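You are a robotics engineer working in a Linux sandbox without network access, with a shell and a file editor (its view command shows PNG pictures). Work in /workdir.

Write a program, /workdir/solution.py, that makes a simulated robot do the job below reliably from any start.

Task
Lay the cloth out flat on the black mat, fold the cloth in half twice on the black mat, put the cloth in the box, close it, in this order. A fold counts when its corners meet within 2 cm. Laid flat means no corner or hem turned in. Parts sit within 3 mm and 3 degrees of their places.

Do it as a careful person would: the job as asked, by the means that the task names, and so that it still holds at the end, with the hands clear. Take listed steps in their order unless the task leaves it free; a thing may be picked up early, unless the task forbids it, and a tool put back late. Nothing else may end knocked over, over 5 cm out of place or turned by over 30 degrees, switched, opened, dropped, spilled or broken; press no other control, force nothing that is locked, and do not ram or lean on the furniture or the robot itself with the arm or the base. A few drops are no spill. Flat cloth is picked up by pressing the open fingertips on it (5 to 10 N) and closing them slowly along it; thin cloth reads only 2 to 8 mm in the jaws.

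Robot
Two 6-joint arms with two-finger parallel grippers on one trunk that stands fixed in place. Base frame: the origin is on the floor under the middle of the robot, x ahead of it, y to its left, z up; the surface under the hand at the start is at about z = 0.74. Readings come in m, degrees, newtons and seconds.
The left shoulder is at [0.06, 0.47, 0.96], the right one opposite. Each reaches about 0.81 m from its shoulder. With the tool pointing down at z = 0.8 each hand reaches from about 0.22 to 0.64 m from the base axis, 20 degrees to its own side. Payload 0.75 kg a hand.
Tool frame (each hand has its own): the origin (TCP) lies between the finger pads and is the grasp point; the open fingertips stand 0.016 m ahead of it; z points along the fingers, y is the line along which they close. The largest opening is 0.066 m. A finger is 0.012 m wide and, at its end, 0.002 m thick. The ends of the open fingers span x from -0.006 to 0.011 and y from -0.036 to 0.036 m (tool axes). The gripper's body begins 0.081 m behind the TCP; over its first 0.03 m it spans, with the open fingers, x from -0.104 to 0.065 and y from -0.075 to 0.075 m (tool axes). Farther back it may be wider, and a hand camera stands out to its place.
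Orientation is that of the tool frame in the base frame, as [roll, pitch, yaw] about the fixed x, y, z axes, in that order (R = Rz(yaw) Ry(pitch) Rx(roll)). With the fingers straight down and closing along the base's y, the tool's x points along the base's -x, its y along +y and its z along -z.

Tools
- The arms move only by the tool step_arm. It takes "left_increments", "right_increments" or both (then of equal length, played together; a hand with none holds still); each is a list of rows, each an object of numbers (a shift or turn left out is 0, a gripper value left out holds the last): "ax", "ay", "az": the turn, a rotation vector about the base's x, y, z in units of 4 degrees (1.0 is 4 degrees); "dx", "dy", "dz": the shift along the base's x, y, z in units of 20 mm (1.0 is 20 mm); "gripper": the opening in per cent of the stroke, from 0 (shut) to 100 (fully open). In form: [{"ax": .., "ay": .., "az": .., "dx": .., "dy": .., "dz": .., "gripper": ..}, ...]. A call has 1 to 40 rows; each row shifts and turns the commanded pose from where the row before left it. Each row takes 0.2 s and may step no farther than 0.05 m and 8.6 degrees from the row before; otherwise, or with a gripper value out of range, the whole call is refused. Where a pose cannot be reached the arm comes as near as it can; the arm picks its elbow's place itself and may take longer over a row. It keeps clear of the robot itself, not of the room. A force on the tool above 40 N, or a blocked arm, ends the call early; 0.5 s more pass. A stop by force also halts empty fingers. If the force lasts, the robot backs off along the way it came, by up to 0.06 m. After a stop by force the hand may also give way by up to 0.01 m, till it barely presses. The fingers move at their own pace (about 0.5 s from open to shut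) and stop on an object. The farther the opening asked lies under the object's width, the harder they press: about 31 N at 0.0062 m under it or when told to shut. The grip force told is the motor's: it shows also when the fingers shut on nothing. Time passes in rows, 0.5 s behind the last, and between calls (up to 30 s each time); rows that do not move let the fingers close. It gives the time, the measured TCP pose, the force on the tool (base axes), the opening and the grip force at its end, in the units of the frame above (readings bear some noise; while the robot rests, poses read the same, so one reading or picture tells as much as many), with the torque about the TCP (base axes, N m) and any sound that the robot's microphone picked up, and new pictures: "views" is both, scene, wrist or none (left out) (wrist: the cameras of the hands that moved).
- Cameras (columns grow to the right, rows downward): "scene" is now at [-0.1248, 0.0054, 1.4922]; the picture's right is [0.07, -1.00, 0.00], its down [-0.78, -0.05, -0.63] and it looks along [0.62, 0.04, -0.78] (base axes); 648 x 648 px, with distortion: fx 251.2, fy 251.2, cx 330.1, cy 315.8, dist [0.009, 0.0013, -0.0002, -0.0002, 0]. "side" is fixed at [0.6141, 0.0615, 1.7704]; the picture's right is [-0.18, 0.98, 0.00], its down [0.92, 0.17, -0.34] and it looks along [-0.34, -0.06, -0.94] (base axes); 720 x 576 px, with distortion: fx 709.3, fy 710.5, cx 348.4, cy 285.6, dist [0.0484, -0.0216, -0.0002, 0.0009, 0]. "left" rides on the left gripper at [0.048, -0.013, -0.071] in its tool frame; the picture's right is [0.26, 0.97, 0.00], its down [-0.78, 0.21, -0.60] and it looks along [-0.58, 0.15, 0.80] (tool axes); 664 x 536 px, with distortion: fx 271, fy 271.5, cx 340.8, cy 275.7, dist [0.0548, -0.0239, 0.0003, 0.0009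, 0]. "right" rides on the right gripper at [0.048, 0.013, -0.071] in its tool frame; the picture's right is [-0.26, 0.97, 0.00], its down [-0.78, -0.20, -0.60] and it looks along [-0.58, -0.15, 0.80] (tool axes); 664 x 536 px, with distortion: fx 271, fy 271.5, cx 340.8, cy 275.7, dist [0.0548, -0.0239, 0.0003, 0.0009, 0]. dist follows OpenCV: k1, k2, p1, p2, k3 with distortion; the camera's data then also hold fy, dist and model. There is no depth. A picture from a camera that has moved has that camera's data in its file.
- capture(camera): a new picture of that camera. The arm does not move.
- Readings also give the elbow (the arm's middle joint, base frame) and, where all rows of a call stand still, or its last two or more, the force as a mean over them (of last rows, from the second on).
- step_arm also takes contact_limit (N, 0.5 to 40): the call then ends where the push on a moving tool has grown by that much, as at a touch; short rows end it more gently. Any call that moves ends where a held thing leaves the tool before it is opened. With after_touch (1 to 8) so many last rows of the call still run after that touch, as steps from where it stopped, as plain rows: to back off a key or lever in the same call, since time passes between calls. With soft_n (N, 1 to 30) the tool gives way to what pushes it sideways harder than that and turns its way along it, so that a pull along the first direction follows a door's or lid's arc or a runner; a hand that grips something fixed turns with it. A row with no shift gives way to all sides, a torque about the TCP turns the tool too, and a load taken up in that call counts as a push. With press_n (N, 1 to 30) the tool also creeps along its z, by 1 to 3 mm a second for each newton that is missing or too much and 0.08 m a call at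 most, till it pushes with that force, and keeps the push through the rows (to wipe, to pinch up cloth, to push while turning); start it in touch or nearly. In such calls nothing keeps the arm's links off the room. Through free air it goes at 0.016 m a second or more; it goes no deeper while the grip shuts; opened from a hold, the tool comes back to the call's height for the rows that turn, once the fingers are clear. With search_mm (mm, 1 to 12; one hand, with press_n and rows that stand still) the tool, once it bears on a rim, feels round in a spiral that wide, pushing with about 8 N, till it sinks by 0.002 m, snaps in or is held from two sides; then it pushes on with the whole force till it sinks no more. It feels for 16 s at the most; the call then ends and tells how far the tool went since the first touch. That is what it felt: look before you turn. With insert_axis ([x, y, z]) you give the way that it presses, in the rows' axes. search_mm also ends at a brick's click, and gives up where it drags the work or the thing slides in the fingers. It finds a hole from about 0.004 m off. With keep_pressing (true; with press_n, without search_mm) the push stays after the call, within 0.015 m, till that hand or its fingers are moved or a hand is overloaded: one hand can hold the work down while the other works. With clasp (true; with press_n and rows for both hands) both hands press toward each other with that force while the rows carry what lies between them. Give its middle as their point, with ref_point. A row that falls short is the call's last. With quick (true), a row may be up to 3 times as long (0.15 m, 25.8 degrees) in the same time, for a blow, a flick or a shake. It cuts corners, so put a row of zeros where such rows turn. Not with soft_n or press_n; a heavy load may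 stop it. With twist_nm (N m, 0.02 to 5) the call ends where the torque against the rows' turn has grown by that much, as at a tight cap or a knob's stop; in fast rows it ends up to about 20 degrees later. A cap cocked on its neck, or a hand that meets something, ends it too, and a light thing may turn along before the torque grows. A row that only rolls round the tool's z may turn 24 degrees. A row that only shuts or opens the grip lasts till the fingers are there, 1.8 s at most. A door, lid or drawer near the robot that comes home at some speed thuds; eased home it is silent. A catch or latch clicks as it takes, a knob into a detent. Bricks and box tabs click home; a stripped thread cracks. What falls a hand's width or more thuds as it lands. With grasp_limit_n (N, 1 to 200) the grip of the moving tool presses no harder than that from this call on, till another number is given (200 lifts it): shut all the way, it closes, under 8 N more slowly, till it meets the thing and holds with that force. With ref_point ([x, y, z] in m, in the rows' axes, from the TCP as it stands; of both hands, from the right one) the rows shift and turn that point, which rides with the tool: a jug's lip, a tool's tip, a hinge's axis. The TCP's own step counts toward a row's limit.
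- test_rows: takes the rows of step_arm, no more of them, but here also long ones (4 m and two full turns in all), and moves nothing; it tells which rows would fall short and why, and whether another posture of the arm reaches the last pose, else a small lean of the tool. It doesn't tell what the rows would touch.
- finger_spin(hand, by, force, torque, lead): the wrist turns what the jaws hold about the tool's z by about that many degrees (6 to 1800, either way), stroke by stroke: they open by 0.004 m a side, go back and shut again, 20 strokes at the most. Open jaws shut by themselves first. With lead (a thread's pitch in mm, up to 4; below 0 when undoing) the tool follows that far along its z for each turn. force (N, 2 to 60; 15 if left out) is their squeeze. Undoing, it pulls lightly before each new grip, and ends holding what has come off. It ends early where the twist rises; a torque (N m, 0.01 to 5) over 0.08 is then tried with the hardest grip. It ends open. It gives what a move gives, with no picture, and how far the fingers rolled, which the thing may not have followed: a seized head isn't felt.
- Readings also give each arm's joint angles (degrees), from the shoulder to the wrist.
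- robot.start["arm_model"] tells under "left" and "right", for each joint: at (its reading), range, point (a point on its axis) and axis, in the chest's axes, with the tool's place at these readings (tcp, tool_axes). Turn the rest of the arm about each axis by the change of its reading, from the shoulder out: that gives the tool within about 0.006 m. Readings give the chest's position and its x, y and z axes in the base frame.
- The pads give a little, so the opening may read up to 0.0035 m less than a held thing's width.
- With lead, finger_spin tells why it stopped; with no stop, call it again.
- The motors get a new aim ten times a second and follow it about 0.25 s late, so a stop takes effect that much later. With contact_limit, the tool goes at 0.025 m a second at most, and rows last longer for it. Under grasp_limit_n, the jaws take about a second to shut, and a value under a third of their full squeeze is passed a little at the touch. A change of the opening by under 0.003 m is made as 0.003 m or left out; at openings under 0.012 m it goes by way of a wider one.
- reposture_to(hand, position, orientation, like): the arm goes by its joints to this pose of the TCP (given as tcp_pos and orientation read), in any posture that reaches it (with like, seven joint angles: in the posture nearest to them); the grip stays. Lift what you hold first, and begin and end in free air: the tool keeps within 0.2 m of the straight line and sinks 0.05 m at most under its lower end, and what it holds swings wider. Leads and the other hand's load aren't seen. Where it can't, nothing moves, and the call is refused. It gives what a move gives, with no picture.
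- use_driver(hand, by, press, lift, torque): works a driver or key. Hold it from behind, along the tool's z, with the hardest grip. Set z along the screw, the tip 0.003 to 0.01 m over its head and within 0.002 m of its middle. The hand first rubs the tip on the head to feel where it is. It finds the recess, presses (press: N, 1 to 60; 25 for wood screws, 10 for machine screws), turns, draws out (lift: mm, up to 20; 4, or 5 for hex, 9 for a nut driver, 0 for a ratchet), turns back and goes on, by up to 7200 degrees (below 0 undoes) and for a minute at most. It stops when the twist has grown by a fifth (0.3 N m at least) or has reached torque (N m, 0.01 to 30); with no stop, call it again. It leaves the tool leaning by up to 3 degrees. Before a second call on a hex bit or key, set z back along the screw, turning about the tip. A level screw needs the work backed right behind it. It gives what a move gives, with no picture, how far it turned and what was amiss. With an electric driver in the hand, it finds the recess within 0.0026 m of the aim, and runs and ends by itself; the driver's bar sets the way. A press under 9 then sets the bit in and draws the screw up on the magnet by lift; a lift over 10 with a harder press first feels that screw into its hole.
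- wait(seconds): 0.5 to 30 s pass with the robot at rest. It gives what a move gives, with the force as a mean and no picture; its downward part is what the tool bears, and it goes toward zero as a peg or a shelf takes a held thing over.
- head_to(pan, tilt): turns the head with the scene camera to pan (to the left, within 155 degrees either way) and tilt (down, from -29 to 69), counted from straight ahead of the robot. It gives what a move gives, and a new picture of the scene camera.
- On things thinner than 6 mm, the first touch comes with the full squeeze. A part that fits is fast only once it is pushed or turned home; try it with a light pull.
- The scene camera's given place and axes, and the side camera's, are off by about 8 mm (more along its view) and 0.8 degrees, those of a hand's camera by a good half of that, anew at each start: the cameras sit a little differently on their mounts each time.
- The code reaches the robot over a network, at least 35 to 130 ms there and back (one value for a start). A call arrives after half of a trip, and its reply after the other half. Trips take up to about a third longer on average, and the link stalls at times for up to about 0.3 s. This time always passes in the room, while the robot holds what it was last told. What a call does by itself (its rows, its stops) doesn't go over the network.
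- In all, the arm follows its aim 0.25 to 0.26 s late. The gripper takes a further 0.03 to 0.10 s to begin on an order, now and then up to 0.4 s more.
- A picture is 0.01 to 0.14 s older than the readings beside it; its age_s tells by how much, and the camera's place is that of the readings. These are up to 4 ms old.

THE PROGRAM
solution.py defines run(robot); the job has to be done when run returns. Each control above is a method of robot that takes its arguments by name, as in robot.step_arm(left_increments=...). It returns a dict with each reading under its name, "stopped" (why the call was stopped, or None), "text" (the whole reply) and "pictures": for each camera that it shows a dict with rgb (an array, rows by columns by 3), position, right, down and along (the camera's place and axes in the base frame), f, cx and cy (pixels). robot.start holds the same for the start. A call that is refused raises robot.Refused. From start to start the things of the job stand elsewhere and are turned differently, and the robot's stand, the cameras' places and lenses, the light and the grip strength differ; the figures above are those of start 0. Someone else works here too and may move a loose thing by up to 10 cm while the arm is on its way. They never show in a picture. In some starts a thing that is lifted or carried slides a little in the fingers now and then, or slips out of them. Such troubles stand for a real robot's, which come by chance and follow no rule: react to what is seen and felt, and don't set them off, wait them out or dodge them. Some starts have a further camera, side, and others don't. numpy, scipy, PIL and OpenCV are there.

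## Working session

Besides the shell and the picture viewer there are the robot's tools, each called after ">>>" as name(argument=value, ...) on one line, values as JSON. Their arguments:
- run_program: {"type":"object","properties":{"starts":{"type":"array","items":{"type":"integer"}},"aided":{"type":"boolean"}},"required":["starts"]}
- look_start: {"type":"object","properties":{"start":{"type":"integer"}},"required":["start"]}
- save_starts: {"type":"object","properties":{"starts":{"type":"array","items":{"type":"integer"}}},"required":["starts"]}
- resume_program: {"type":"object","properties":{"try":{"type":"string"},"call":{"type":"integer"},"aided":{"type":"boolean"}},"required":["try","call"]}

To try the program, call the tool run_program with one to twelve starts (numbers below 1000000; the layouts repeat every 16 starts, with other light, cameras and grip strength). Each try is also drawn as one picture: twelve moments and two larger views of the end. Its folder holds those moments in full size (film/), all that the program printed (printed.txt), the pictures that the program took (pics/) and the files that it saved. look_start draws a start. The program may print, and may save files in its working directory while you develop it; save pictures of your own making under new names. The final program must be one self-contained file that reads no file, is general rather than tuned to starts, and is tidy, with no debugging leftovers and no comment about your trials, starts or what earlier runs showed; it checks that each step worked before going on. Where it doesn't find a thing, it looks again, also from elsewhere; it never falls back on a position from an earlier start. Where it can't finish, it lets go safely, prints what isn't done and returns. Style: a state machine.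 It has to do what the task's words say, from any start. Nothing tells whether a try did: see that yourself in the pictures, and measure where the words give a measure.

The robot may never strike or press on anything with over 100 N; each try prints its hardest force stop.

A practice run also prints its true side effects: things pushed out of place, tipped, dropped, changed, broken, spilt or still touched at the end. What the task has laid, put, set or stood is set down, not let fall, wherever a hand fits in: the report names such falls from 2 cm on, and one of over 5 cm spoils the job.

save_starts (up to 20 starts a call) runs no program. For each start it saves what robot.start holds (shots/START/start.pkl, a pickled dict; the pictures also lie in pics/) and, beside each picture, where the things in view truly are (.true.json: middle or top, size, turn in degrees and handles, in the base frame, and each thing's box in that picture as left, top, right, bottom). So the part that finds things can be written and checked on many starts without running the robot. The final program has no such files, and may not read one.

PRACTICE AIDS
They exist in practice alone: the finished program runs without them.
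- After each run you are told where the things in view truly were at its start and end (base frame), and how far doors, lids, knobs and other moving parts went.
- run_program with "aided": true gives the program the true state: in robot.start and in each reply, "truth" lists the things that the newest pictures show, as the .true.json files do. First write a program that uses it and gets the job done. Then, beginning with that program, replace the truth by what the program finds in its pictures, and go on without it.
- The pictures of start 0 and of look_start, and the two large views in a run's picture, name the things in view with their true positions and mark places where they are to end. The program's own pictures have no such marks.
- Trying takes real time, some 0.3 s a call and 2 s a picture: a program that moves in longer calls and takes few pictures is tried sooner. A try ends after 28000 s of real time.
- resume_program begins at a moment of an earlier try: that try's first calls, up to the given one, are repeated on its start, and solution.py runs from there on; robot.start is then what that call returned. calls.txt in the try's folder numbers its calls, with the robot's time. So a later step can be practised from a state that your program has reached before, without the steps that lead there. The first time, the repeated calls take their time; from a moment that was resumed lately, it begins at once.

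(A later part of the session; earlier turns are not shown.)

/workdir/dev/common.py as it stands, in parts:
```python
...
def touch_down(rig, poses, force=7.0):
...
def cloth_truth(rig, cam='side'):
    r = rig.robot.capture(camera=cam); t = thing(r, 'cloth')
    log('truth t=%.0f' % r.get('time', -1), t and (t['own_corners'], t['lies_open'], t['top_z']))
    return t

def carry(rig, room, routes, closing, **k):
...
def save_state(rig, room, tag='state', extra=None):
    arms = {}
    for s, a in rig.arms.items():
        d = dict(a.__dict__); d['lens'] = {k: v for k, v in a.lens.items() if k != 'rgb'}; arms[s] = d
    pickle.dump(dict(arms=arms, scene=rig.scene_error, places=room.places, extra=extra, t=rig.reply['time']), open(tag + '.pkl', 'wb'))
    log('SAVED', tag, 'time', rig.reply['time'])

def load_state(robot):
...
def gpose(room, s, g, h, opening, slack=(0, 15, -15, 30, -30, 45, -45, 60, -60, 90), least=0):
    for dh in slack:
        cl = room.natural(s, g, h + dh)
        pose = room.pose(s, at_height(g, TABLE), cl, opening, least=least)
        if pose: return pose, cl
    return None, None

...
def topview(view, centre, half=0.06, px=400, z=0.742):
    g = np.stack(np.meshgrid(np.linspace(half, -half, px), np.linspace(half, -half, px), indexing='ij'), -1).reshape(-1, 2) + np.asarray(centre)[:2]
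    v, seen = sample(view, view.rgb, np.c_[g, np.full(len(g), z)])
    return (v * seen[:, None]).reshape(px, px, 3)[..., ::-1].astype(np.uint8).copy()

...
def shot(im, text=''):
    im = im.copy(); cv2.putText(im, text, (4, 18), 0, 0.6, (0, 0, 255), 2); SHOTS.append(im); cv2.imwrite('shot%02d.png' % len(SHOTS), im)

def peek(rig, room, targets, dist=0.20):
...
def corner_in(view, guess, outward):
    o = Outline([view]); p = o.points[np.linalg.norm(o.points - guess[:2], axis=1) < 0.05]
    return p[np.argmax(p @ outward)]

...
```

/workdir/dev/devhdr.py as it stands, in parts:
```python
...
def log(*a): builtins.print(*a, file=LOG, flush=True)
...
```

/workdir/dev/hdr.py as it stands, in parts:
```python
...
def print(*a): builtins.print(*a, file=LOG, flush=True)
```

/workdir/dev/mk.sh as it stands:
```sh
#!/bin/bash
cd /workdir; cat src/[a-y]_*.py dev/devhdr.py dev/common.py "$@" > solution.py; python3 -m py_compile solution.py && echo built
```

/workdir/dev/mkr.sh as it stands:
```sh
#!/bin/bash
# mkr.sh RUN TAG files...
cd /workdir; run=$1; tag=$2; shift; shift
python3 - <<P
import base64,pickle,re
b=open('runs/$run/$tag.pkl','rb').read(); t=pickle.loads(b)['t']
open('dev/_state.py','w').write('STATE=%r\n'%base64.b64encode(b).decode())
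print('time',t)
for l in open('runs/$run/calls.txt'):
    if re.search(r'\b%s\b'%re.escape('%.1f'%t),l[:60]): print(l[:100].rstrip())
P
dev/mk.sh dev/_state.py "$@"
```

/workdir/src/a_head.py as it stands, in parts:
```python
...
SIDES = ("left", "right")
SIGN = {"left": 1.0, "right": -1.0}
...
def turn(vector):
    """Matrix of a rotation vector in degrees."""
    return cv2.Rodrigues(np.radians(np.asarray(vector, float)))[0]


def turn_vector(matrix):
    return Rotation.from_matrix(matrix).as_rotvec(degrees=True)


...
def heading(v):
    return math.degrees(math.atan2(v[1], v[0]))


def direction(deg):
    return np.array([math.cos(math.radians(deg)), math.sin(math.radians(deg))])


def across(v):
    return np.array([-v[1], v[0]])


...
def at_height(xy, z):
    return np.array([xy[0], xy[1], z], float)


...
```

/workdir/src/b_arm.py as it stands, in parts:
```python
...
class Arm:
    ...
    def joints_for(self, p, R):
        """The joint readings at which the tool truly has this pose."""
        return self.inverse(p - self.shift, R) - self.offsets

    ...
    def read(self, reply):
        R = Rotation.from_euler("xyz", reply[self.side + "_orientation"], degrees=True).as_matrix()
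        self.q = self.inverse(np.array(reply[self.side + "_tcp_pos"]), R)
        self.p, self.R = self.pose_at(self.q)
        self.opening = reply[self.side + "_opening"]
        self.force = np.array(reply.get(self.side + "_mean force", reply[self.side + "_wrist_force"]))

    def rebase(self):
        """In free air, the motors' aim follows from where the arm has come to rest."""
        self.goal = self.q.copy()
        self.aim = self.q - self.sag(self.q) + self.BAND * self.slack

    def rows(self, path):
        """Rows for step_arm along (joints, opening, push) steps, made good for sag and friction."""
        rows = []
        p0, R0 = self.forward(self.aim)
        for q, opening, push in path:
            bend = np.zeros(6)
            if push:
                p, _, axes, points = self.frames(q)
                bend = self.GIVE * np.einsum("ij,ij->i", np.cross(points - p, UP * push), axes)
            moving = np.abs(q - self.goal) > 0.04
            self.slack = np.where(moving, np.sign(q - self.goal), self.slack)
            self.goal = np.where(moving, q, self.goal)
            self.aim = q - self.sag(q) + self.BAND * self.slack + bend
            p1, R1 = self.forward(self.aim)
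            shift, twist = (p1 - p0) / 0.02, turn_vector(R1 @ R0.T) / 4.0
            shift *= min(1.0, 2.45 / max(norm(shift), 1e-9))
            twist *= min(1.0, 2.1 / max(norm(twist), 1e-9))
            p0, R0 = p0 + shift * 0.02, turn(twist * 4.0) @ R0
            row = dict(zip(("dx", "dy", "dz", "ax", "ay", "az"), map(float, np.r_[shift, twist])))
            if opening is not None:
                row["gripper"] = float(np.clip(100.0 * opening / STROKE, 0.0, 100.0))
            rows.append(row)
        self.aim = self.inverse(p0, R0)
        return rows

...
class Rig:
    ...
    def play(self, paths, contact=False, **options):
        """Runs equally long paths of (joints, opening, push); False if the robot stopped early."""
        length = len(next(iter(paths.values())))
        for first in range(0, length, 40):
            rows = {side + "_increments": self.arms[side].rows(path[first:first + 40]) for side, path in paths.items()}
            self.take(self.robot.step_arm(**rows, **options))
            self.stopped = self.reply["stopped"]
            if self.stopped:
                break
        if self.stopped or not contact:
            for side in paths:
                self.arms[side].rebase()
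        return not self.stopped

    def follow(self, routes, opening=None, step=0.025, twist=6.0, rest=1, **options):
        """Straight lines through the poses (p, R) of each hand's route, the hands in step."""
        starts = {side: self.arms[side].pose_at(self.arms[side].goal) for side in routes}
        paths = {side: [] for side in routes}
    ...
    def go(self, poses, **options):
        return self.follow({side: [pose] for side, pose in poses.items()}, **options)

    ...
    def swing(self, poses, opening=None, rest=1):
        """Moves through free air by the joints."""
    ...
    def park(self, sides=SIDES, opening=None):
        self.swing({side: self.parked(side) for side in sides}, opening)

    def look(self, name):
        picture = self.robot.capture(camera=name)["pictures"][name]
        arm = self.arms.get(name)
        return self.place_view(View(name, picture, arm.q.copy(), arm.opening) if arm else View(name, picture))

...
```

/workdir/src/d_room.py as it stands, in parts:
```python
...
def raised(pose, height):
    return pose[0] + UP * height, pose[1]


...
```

View /workdir/view/m.png

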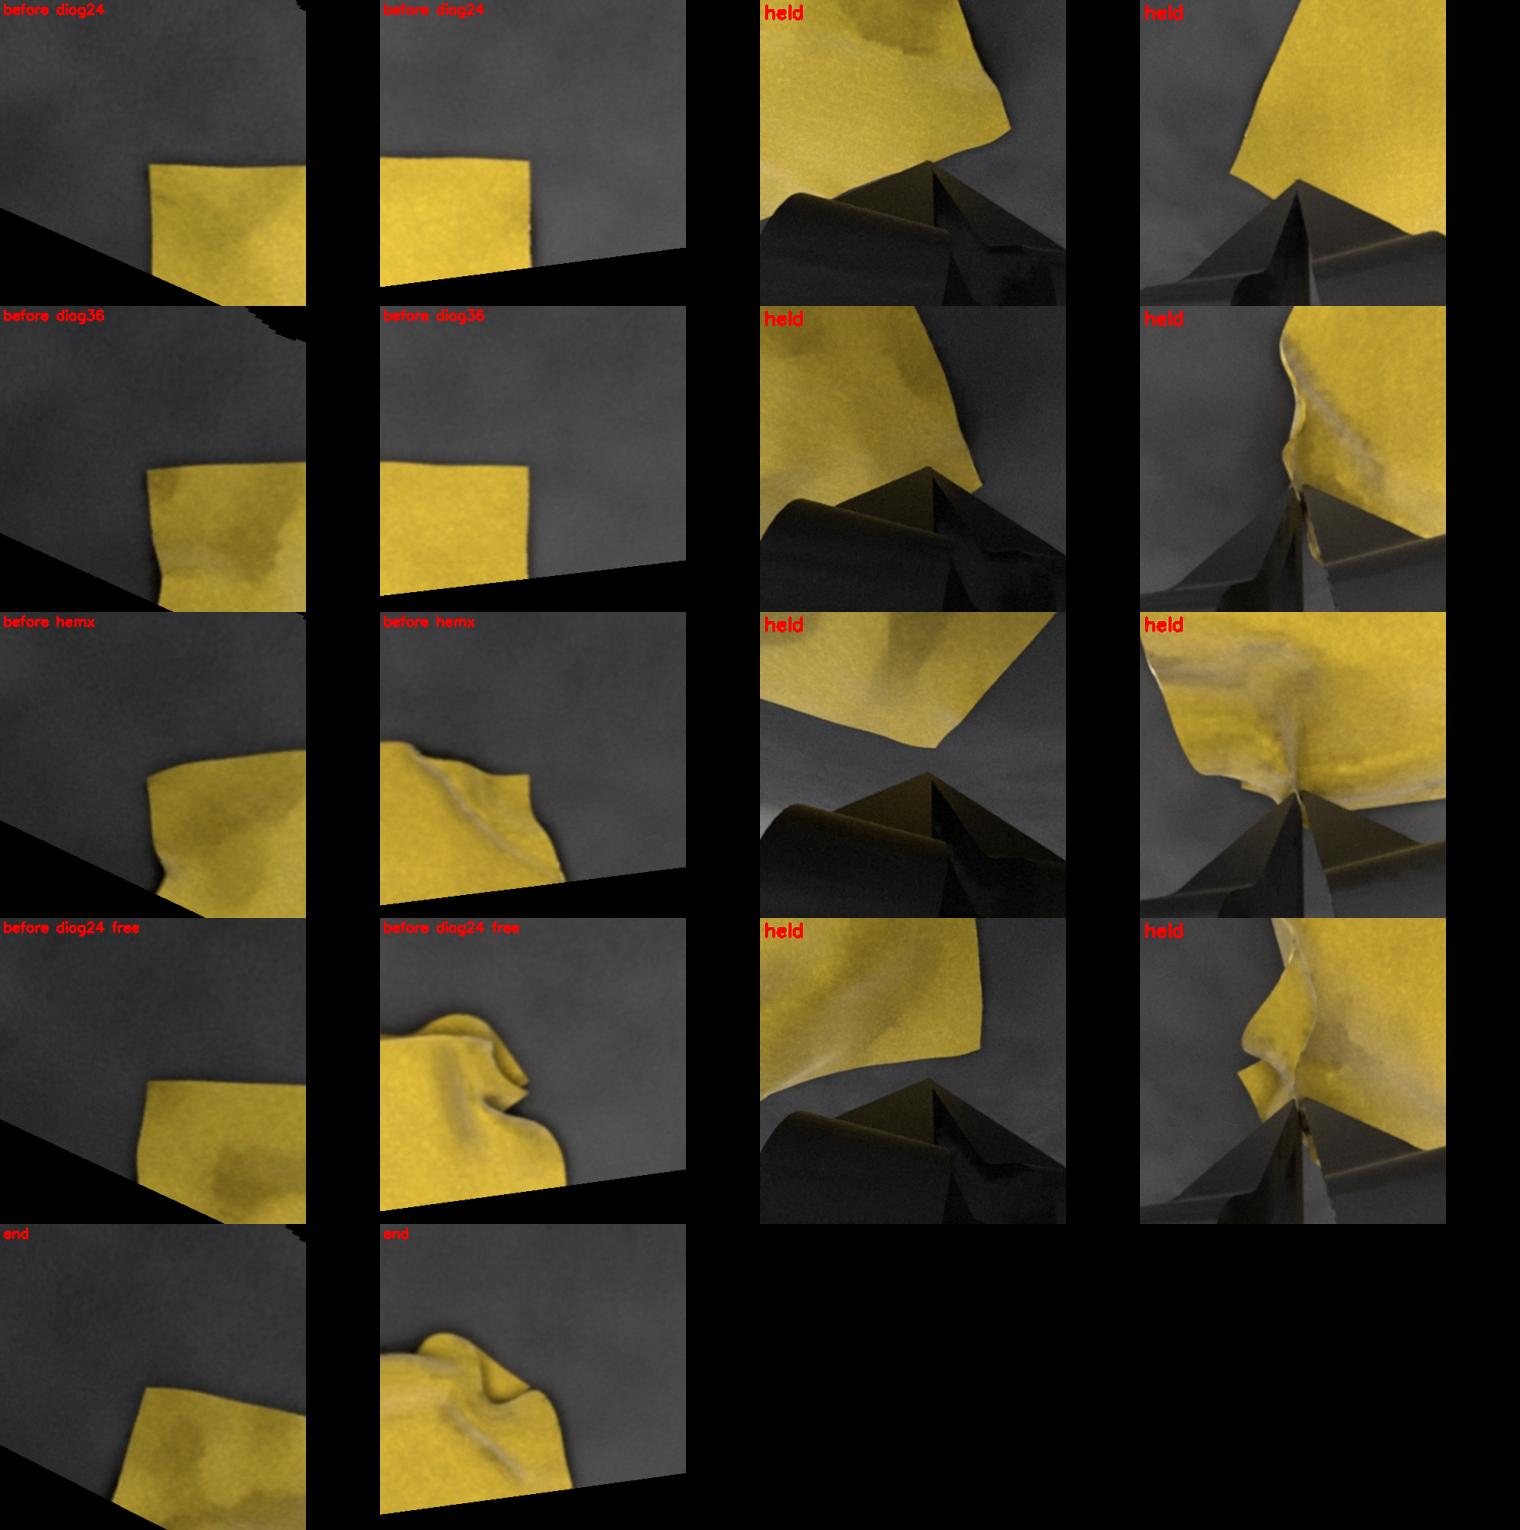

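```bash
cd /workdir && python3 - <<'E'
s=open('src/b_arm.py').read()
s=s.replace('''            row = dict(zip(("dx", "dy", "dz", "ax", "ay", "az"), map(float, np.r_[shift, twist])))''','''            row = dict(zip(("dx", "dy", "dz", "ax", "ay", "az"), map(float, np.r_[shift, twist].round(6))))''')
open('src/b_arm.py','w').write(s)
E
cat > dev/sh.py <<'E'
import sys,glob,cv2,numpy as np
run=sys.argv[1]; cols=int(sys.argv[2]); w=int(sys.argv[3]); sel=eval('np.s_[%s]'%sys.argv[4]) if len(sys.argv)>4 else slice(None)
f=sorted(glob.glob('/workdir/runs/%s/shot*.png'%run),key=lambda x:int(x.split('shot')[-1][:-4]))[sel]
ims=[cv2.imread(x) for x in f]; h=int(w*ims[0].shape[0]/ims[0].shape[1]); out=[]
for im in ims:
    s=min(w/im.shape[1],h/im.shape[0]); im=cv2.resize(im,None,fx=s,fy=s,interpolation=cv2.INTER_AREA if s<1 else cv2.INTER_CUBIC); c=np.zeros((h,w,3),np.uint8); c[:im.shape[0],:im.shape[1]]=im[:h,:w]; out.append(c)
while len(out)%cols: out.append(np.zeros_like(out[0]))
cv2.imwrite('/workdir/view/m.png',np.vstack([np.hstack(out[i:i+cols]) for i in range(0,len(out),cols)])); print(len(f))
E
cat > dev/e11.py <<'E'
def run(robot):
    rig, room, _ = load_state(robot)
    t = cloth_truth(rig); oc = np.array(t['own_corners']); idx = {'left': 0, 'right': 1}
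    out = {'left': direction(45), 'right': direction(-45)}
    V = peek(rig, room, {s: oc[idx[s]] for s in SIDES}); C = {s: corner_in(V[s], oc[idx[s]], out[s]) for s in SIDES}
    opening = 0.046
    for roll in (0, -2, 2):
        P = {}
        for s in SIDES:
            (p, R), cl = gpose(room, s, C[s] - out[s] * 0.033, heading(out[s]), opening)
            P[s] = (p, turn(at_height(across(out[s]) * roll, 0)) @ R)   # roll>0: outer finger lower
        rig.swing({s: raised(p, 0.04) for s, p in P.items()}, opening=opening)
        touch_down(rig, P, 7)
        ims = {s: [] for s in SIDES}
        for o in (0.046, 0.034, 0.022, 0.010):
            rig.play({s: [(rig.arms[s].goal, x, 7) for x in ((o + 0.006, o, o) if o < opening else (o,))] for s in SIDES}, contact=True)
            log(roll, o, rig.stopped, {s: (rig.arms[s].opening, round(float((rig.arms[s].p - P[s][0])[:2] @ out[s]) * 1000, 1), round((rig.arms[s].p - P[s][0])[2] * 1000, 1), round(float(turn_vector(rig.arms[s].R @ P[s][1].T)[:2] @ across(out[s])), 2)) for s in SIDES})
            for s in SIDES: ims[s].append(rig.look(s).rgb[90:330, 200:480, ::-1])
        rig.play({s: [(rig.arms[s].goal, o, 7) for o in np.r_[np.linspace(0.016, opening, 6), opening]] for s in SIDES}, contact=True)
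        rig.go({s: raised(P[s], 0.03) for s in SIDES}, step=0.015)
        for s in SIDES:
            for im in ims[s] + [rig.look(s).rgb[90:330, 200:480, ::-1]]: shot(im, '%s %d' % (s, roll))
        cloth_truth(rig)
E
dev/mkr.sh 011_start8 s2 dev/e11.py
```

```text
time 150.6
86 150.6 s step_arm
87 150.6 s capture
built
```

>>> resume_program(try="011_start8", call=86, aided=true)

```text
start 8: the program ran to its end; ended at 224 s after 72 calls; force stops 0; side effects: none; picture: runs/013_start8/film.png
truly, at the start (base frame, m): cloth middle [0.515, 0.004, 0.765], its own corners [[0.417, 0.065, 0.741], [0.496, -0.016, 0.741], [0.524, -0.073, 0.741], [0.528, 0.066, 0.741]], 20% lying open; black mat top [0.533, -0.02, 0.74], turned -90.0 degrees; box top [0.467, 0.376, 0.744], turned -169.0 degrees; cloth box middle [0.467, 0.376, 0.77], turned -169.0 degrees; box lid middle [0.484, -0.312, 0.759], turned 31.0 degrees
truly, at the end (base frame, m): cloth middle [0.412, -0.109, 0.742], its own corners [[0.544, 0.032, 0.741], [0.541, -0.245, 0.746], [0.287, -0.231, 0.741], [0.274, 0.032, 0.751]], 93% lying open; black mat top [0.533, -0.02, 0.74], turned -90.0 degrees; box top [0.467, 0.376, 0.744], turned -169.0 degrees; cloth box middle [0.467, 0.376, 0.77], turned -169.0 degrees; box lid middle [0.361, -0.463, 0.759], turned 1.0 degrees
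```

```bash
cd /workdir; r=$(ls runs | tail -1); dev/lg runs/$r/log.txt; python3 dev/sh.py $r 5 320
```

```text
truth t=-1 [[0.565, 0.044, 0.742], [0.559, -0.264, 0.741], [0.287, -0.231, 0.741], [0.264, 0.028, 0.75]], 0.97, 0.755)
 touch {'left': ((0.3), [0. , 0.7, 0.7], [6. , -5.4, 14.6]), 'right': ((0.3), [1. , -0.1, 3.3], [-4. , -1.8, 11.2])}
0 0.046 None {'left': (0.0462, 0.6, (0.7), 0.24), 'right': (0.0458, 0.7, (3.3), -0.07)}
0 0.034 stopped in row 2 (left hand): the held thing left the tool; the commanded pose is now the measured one {'left': (0.0339, -0.1, (1.1), 0.05), 'right': (0.0325, 3.9, (3.3), -0.58)}
0 0.022 None {'left': (0.0213, -3.8, (1.0), 0.32), 'right': (0.0203, 4.0, (3.4), -0.38)}
0 0.01 None {'left': (0.0101, -7.9, (1.0), 0.61), 'right': (0.0095, 3.9, (3.4), -0.38)}
truth t=-1 [[0.546, 0.034, 0.741], [0.554, -0.257, 0.741], [0.287, -0.231, 0.741], [0.269, 0.03, 0.751]], 0.95, 0.757)
 touch {'left': ((0.2), [0.5, -1.8, 1.7], [6.1, -4.2, 13.8]), 'right': ((0.3), [1.1, 1.1, 3.5], [-2.4, -1.1, 12.4])}
-2 0.046 None {'left': (0.0451, -1.0, (1.6), -0.02), 'right': (0.0462, 0.1, (3.5), 0.78)}
-2 0.034 None {'left': (0.0343, -5.9, (1.3), 0.25), 'right': (0.0333, -4.2, (3.3), 1.29)}
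-2 0.022 stopped in row 1 (right hand): the held thing left the tool; the commanded pose is now the measured one {'left': (0.029, -8.0, (1.7), -0.03), 'right': (0.0262, -5.2, (3.5), 1.3)}
-2 0.01 None {'left': (0.0098, -9.8, (1.3), 0.25), 'right': (0.0088, -6.0, (3.3), 1.5)}
truth t=-1 [[0.547, 0.038, 0.741], [0.55, -0.253, 0.741], [0.287, -0.231, 0.741], [0.272, 0.031, 0.751]], 0.94, 0.758)
 touch {'left': ((2.5), [0.4, -0.3, 0.9], [-7.4, 5.3, 5.5]), 'right': ((0.0), [0.6, -0. , 2.7], [6. , 3.2, 13.6])}
 touch {'left': ((0.1), [0.4, -0.3, 0.8], [-9.4, 6.4, 8.1]), 'right': ((0.1), [0.6, -0. , 2.6], [3.7, 2.7, 13. ])}
2 0.046 None {'left': (0.0458, 0.1, (0.7), -0.16), 'right': (0.0458, 0.5, (2.6), -0.73)}
2 0.034 stopped in row 2 (right hand): the held thing left the tool; the commanded pose is now the measured one {'left': (0.0325, 3.5, (0.4), -0.26), 'right': (0.0248, -4.6, (2.6), -0.53)}
2 0.022 None {'left': (0.0203, -0.0, (0.5), 0.02), 'right': (0.0213, -4.7, (2.6), -0.42)}
2 0.01 None {'left': (0.0101, -2.7, (0.6), 0.03), 'right': (0.0105, -8.0, (2.8), -0.12)}
truth t=-1 [[0.544, 0.032, 0.741], [0.541, -0.245, 0.746], [0.287, -0.231, 0.741], [0.274, 0.032, 0.751]], 0.93, 0.757)
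30
```

View /workdir/view/m.png

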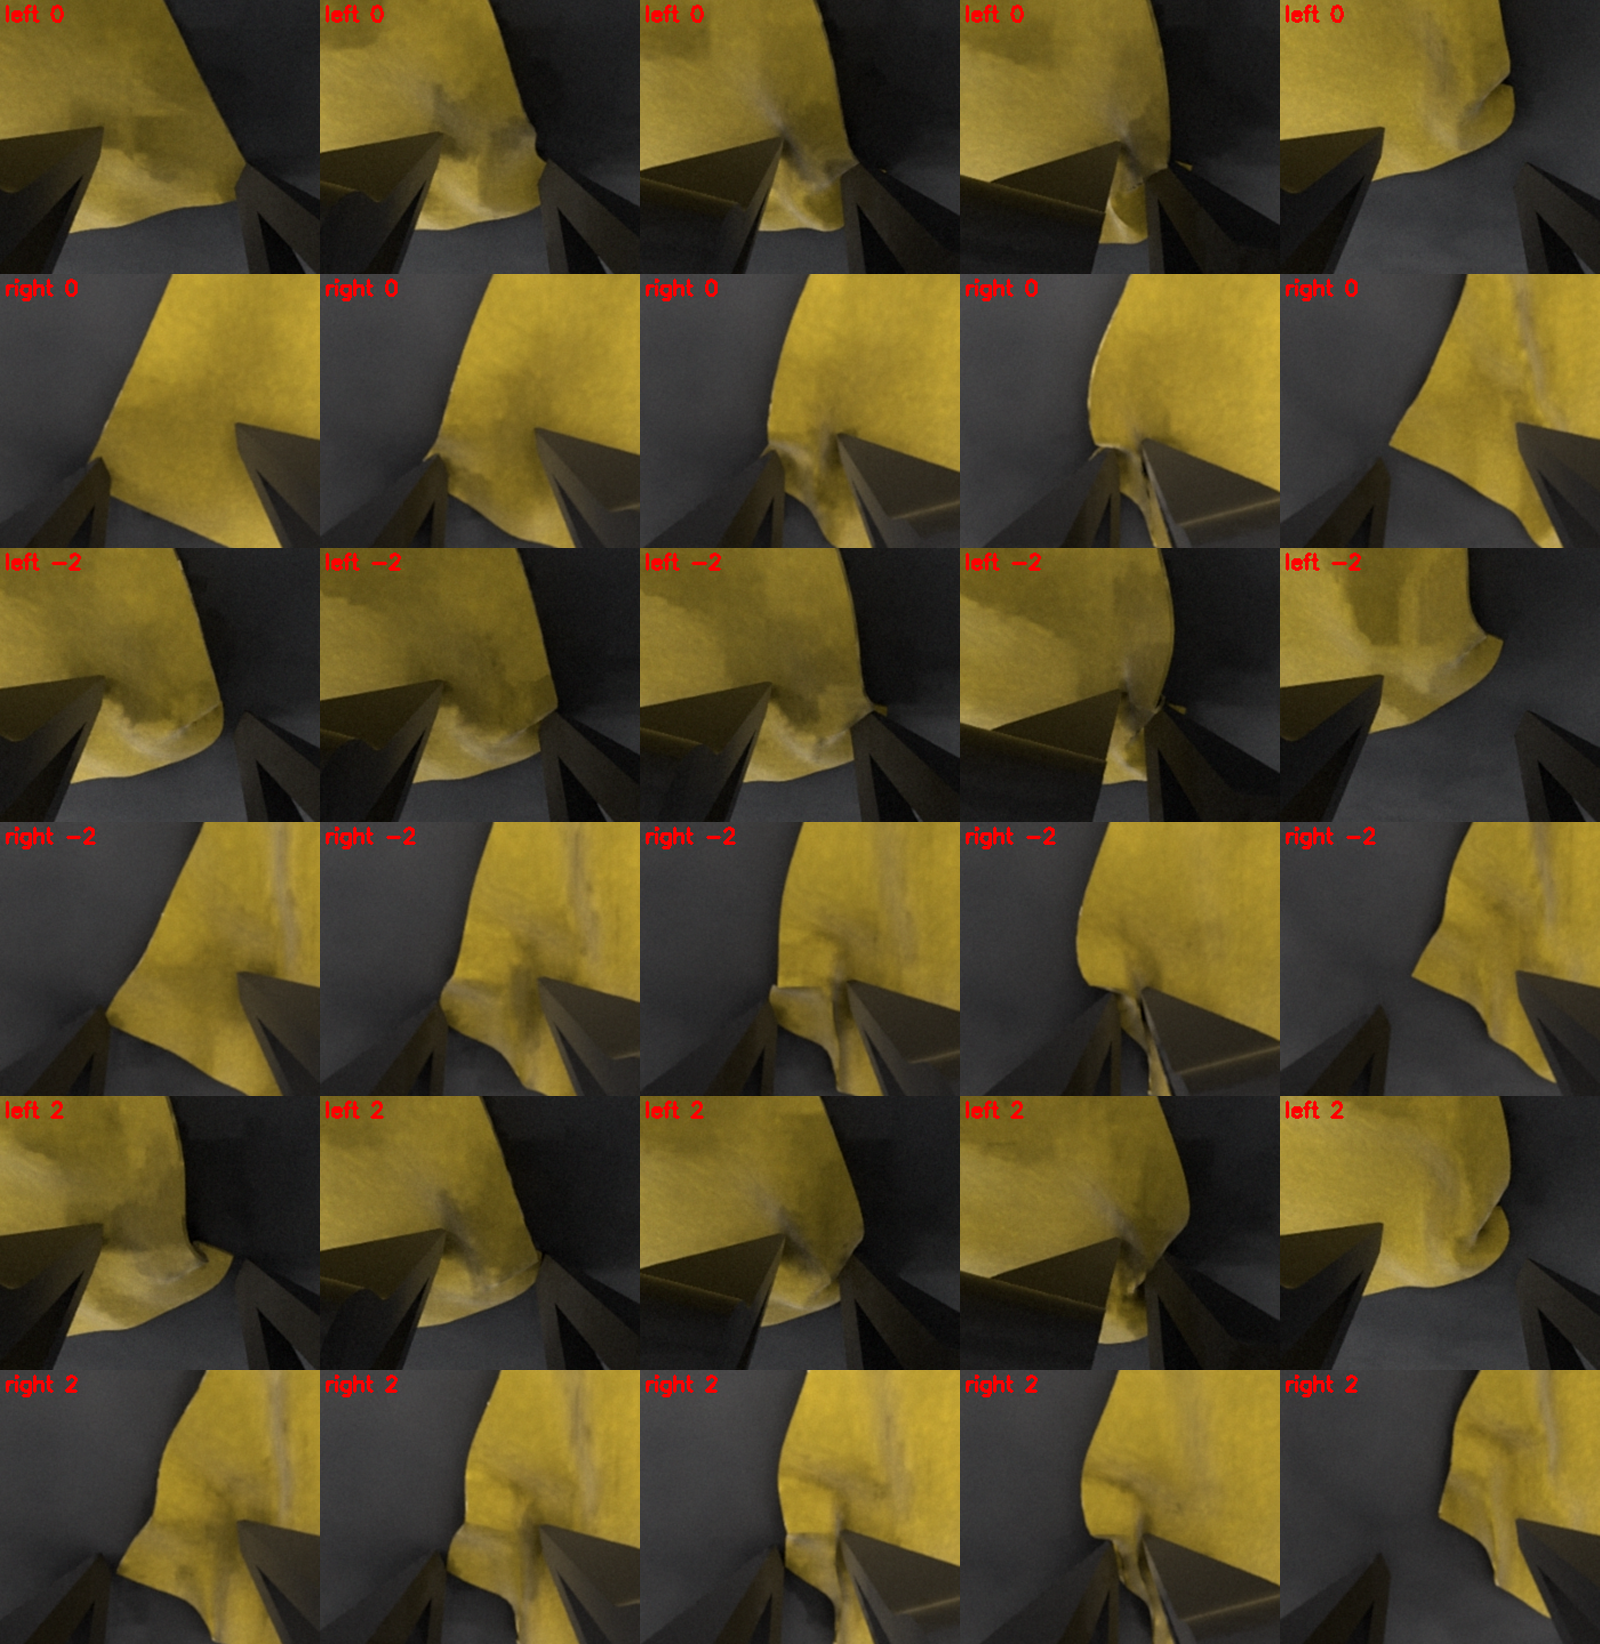

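```bash
cd /workdir && python3 - <<'E'
s=open('src/b_arm.py').read()
s=s.replace('''            if self.stopped:
                break
        if self.stopped or not contact:
            for side in paths:
                self.arms[side].rebase()
        return not self.stopped
''','''            if self.stopped:
                break
        for side in paths:
            arm = self.arms[side]
            if self.stopped:
                arm.goal, arm.aim = arm.q.copy(), arm.q.copy()
            elif not contact:
                arm.rebase()
        return not self.stopped
''')
open('src/b_arm.py','w').write(s)
E
cat >> dev/common.py <<'E'

def shut(rig, sides, opening, force=7.0):
    for _ in range(8):
        now = {s: min(opening, rig.arms[s].opening) for s in sides}
        n = max(1, math.ceil(max(now.values()) / 0.006))
        if rig.play({s: [(rig.arms[s].goal, o, force) for o in np.r_[np.linspace(now[s], 0, n + 1)[1:], 0, 0]] for s in sides}, contact=True): break
        log('   shut stopped', rig.stopped[:60], [rig.arms[s].opening for s in sides])

def pinch(rig, poses, opening, force=7.0):
    rig.go({s: raised(p, 0.04) for s, p in poses.items()}, opening=opening)
    touch_down(rig, poses, force)
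    shut(rig, list(poses), opening, force)
    log('  pinched', {s: (rig.arms[s].opening, rig.reply[s + '_grip_force'], ((rig.arms[s].p - poses[s][0]) * 1000).round(1)) for s in poses})

def slide(rig, shifts, openings, force, n=10):
    """pressed on the mat, shift the hands while the jaws go from openings[0] to openings[1]"""
    base = {s: (rig.arms[s].p.copy(), rig.arms[s].R.copy()) for s in shifts}
    ts = list(np.arange(1, n + 1) / n) + [1.0]
    t0 = rig.reply['time']
    for _ in range(6):
        ok = rig.play({s: [(rig.arms[s].joints_for(base[s][0] + at_height(shifts[s] * t, 0), base[s][1]), None if openings is None else openings[0] + (openings[1] - openings[0]) * t, force) for t in ts] for s in shifts}, contact=True)
        if ok: break
        log('   slide stopped', rig.stopped[:60])
        k = int(rig.stopped.split('row ')[1].split()[0].strip(':,')) if 'row ' in rig.stopped else 1
        ts = ts[min(k, len(ts) - 1):]
    log('  slid', {s: (((rig.arms[s].p - base[s][0]) * 1000).round(1), (shifts[s] * 1000).round(1), rig.arms[s].opening) for s in shifts})

def show_corners(rig, room, oc, pairs, text):
    for idx in pairs:
        V = peek(rig, room, {s: oc[i] for s, i in idx.items()})
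        for s, i in idx.items(): shot(topview(V[s], oc[i]), '%s c%d' % (text, i))
E
cat > dev/e12.py <<'E'
def run(robot):
    rig, room, _ = load_state(robot)
    t = cloth_truth(rig); oc = np.array(t['own_corners']); idx = {'left': 0, 'right': 1}
    out = {'left': direction(45), 'right': direction(-45)}
    show_corners(rig, room, oc, [{'left': 3, 'right': 2}], 'before')
    V = peek(rig, room, {s: oc[idx[s]] for s in SIDES}); C = {s: corner_in(V[s], oc[idx[s]], out[s]) for s in SIDES}
    opening, inset = 0.046, 0.043
    P, CL = {}, {}
    for s in SIDES: P[s], CL[s] = gpose(room, s, C[s] - out[s] * inset, heading(out[s]), opening)
    rig.swing({s: raised(p, 0.06) for s, p in P.items()}, opening=opening); pinch(rig, P, opening)
    for s in SIDES: shot(rig.look(s).rgb[60:360, 190:490, ::-1], 'pinched')
    yc = -0.11; h = 0.153 - (inset + opening / 2) * 0.707 + 0.002
    carry(rig, room, {s: [[x, yc + h * SIGN[s], z] for x, z in ((0.51, 0.78), (0.40, 0.95), (0.28, 1.07))] for s in SIDES}, CL, step=0.02)
    cloth_truth(rig); sc = rig.look('scene'); shot(sc.rgb[150:450, 180:480, ::-1], 'hang'); shot(rig.look('right').rgb[:400, 130:530, ::-1], 'hang')
    carry(rig, room, {s: [[x, yc + h * SIGN[s], z] for x, z in ((0.24, 1.03), (0.30, 0.93), (0.40, 0.82), (0.46, 0.78), (0.51, 0.765))] for s in SIDES}, CL, step=0.02)
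    cloth_truth(rig)
    for s in SIDES: shot(rig.look(s).rgb[60:360, 190:490, ::-1], 'hover')
    for s in SIDES: P[s], _ = gpose(room, s, np.array([0.505, yc + h * SIGN[s]]), heading(out[s]), opening)
    touch_down(rig, P, 6); cloth_truth(rig)
    for s in SIDES: shot(rig.look(s).rgb[60:360, 190:490, ::-1], 'down')
    slide(rig, {s: out[s] * 0.028 for s in SIDES}, (0.004, 0.056), 6)
    for s in SIDES: shot(rig.look(s).rgb[60:360, 190:490, ::-1], 'spread')
    rig.go({s: raised((rig.arms[s].p, P[s][1]), 0.06) for s in SIDES}, step=0.015)
    oc = np.array(cloth_truth(rig)['own_corners'])
    show_corners(rig, room, oc, [{'left': 0, 'right': 1}, {'left': 3, 'right': 2}], 'after')
    rig.park(); save_state(rig, room, 'end')
E
dev/mkr.sh 011_start8 s2 dev/e12.py
```

```text
time 150.6
86 150.6 s step_arm
87 150.6 s capture
built
```

>>> resume_program(try="011_start8", call=86, aided=true)

```text
start 8: the program ran to its end; ended at 206 s after 49 calls; force stops 0; side effects: none; picture: runs/014_start8/film.png
truly, at the start (base frame, m): cloth middle [0.515, 0.004, 0.765], its own corners [[0.417, 0.065, 0.741], [0.496, -0.016, 0.741], [0.524, -0.073, 0.741], [0.528, 0.066, 0.741]], 20% lying open; black mat top [0.533, -0.02, 0.74], turned -90.0 degrees; box top [0.467, 0.376, 0.744], turned -169.0 degrees; cloth box middle [0.467, 0.376, 0.77], turned -169.0 degrees; box lid middle [0.484, -0.312, 0.759], turned 31.0 degrees
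truly, at the end (base frame, m): cloth middle [0.357, -0.197, 0.753], its own corners [[0.34, -0.211, 0.741], [0.517, -0.211, 0.741], [0.272, -0.227, 0.765], [0.267, -0.132, 0.747]], 41% lying open; black mat top [0.533, -0.02, 0.74], turned -90.0 degrees; box top [0.467, 0.376, 0.744], turned -169.0 degrees; cloth box middle [0.467, 0.376, 0.77], turned -169.0 degrees; box lid middle [0.361, -0.463, 0.759], turned 1.0 degrees
```

```bash
cd /workdir; r=$(ls runs | tail -1); dev/lg runs/$r/log.txt; python3 dev/sh.py $r 4 330
```

```text
truth t=-1 [[0.565, 0.044, 0.742], [0.559, -0.264, 0.741], [0.287, -0.231, 0.741], [0.264, 0.028, 0.75]], 0.97, 0.755)
 touch {'left': ((2.2), [-0.4, -0. , 1.2], [8.3, -8.8, 10.1]), 'right': ((0.2), [-1. , -0.6, 3.6], [1.4, 1.8, 14.8])}
 touch {'left': ((0.0), [-0.4, 0.1, 1.2], [8.1, -7.4, 10.3]), 'right': ((0.1), [-1. , -0.6, 3.4], [5.3, 2.4, 16.1])}
 shut stopped stopped in row 5 (left hand): the held thing left the tool; [0.0164, 0.0154]
 pinched {'left': (0.0, 16.3, [-0.4, 1.2, 1.7]), 'right': (0.0032, 4.2, [1.4, -3.8, 3.9])}
 carried True {'left': ([0.284, -0.002, 1.097], 0.0, 6), 'right': ([0.286, -0.215, 1.079], 0.0024, 0)} 
truth t=-1 [[0.392, -0.194, 0.836], [0.317, -0.226, 1.051], [0.201, -0.264, 0.847], [0.27, -0.13, 0.748]], 0.17, 1.092)
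 carried True {'left': ([0.511, -0.005, 0.756], 0.0, 21), 'right': ([0.511, -0.217, 0.767], 0.0024, 0)} 
truth t=-1 [[0.34, -0.212, 0.741], [0.504, -0.202, 0.741], [0.271, -0.227, 0.766], [0.268, -0.132, 0.747]], 0.39, 0.788)
 touch {'left': ((2.0), [-0.1, -1. , 6. ], [2.9, -2.5, 1.2]), 'right': ((0.8), [0.4, 0.7, 4. ], [1.4, 1.7, 14.4])}
 touch {'left': ((2.6), [-0.8, -0.5, 3.4], [-1.1, -0.1, 2.4]), 'right': ((0.0), [0.3, 0.7, 4. ], [2.2, 1.6, 14.2])}
 touch {'left': ((3.0), [-2.2, -0. , 0.4], [-1.2, 0.2, 1.2]), 'right': ((0.0), [0.4, 0.7, 4. ], [6.2, 4.2, 16.3])}
 touch {'left': ((0.3), [-2.2, 0.1, 0.1], [-6.8, 6.4, 5.6]), 'right': ((0.1), [0.4, 0.7, 3.9], [5.9, 3.8, 14.8])}
truth t=-1 [[0.34, -0.211, 0.741], [0.511, -0.205, 0.74], [0.272, -0.227, 0.766], [0.268, -0.132, 0.747]], 0.4, 0.785)
 slid {'left': ([18.5, 19.2, 2.3], [19.8, 19.8], 0.0556), 'right': ([9.4, -7.6, -1.1], [19.8, -19.8], 0.0563)}
truth t=-1 [[0.34, -0.211, 0.741], [0.517, -0.211, 0.741], [0.272, -0.227, 0.765], [0.267, -0.132, 0.747]], 0.41, 0.784)
SAVED end time 206.0
16
```

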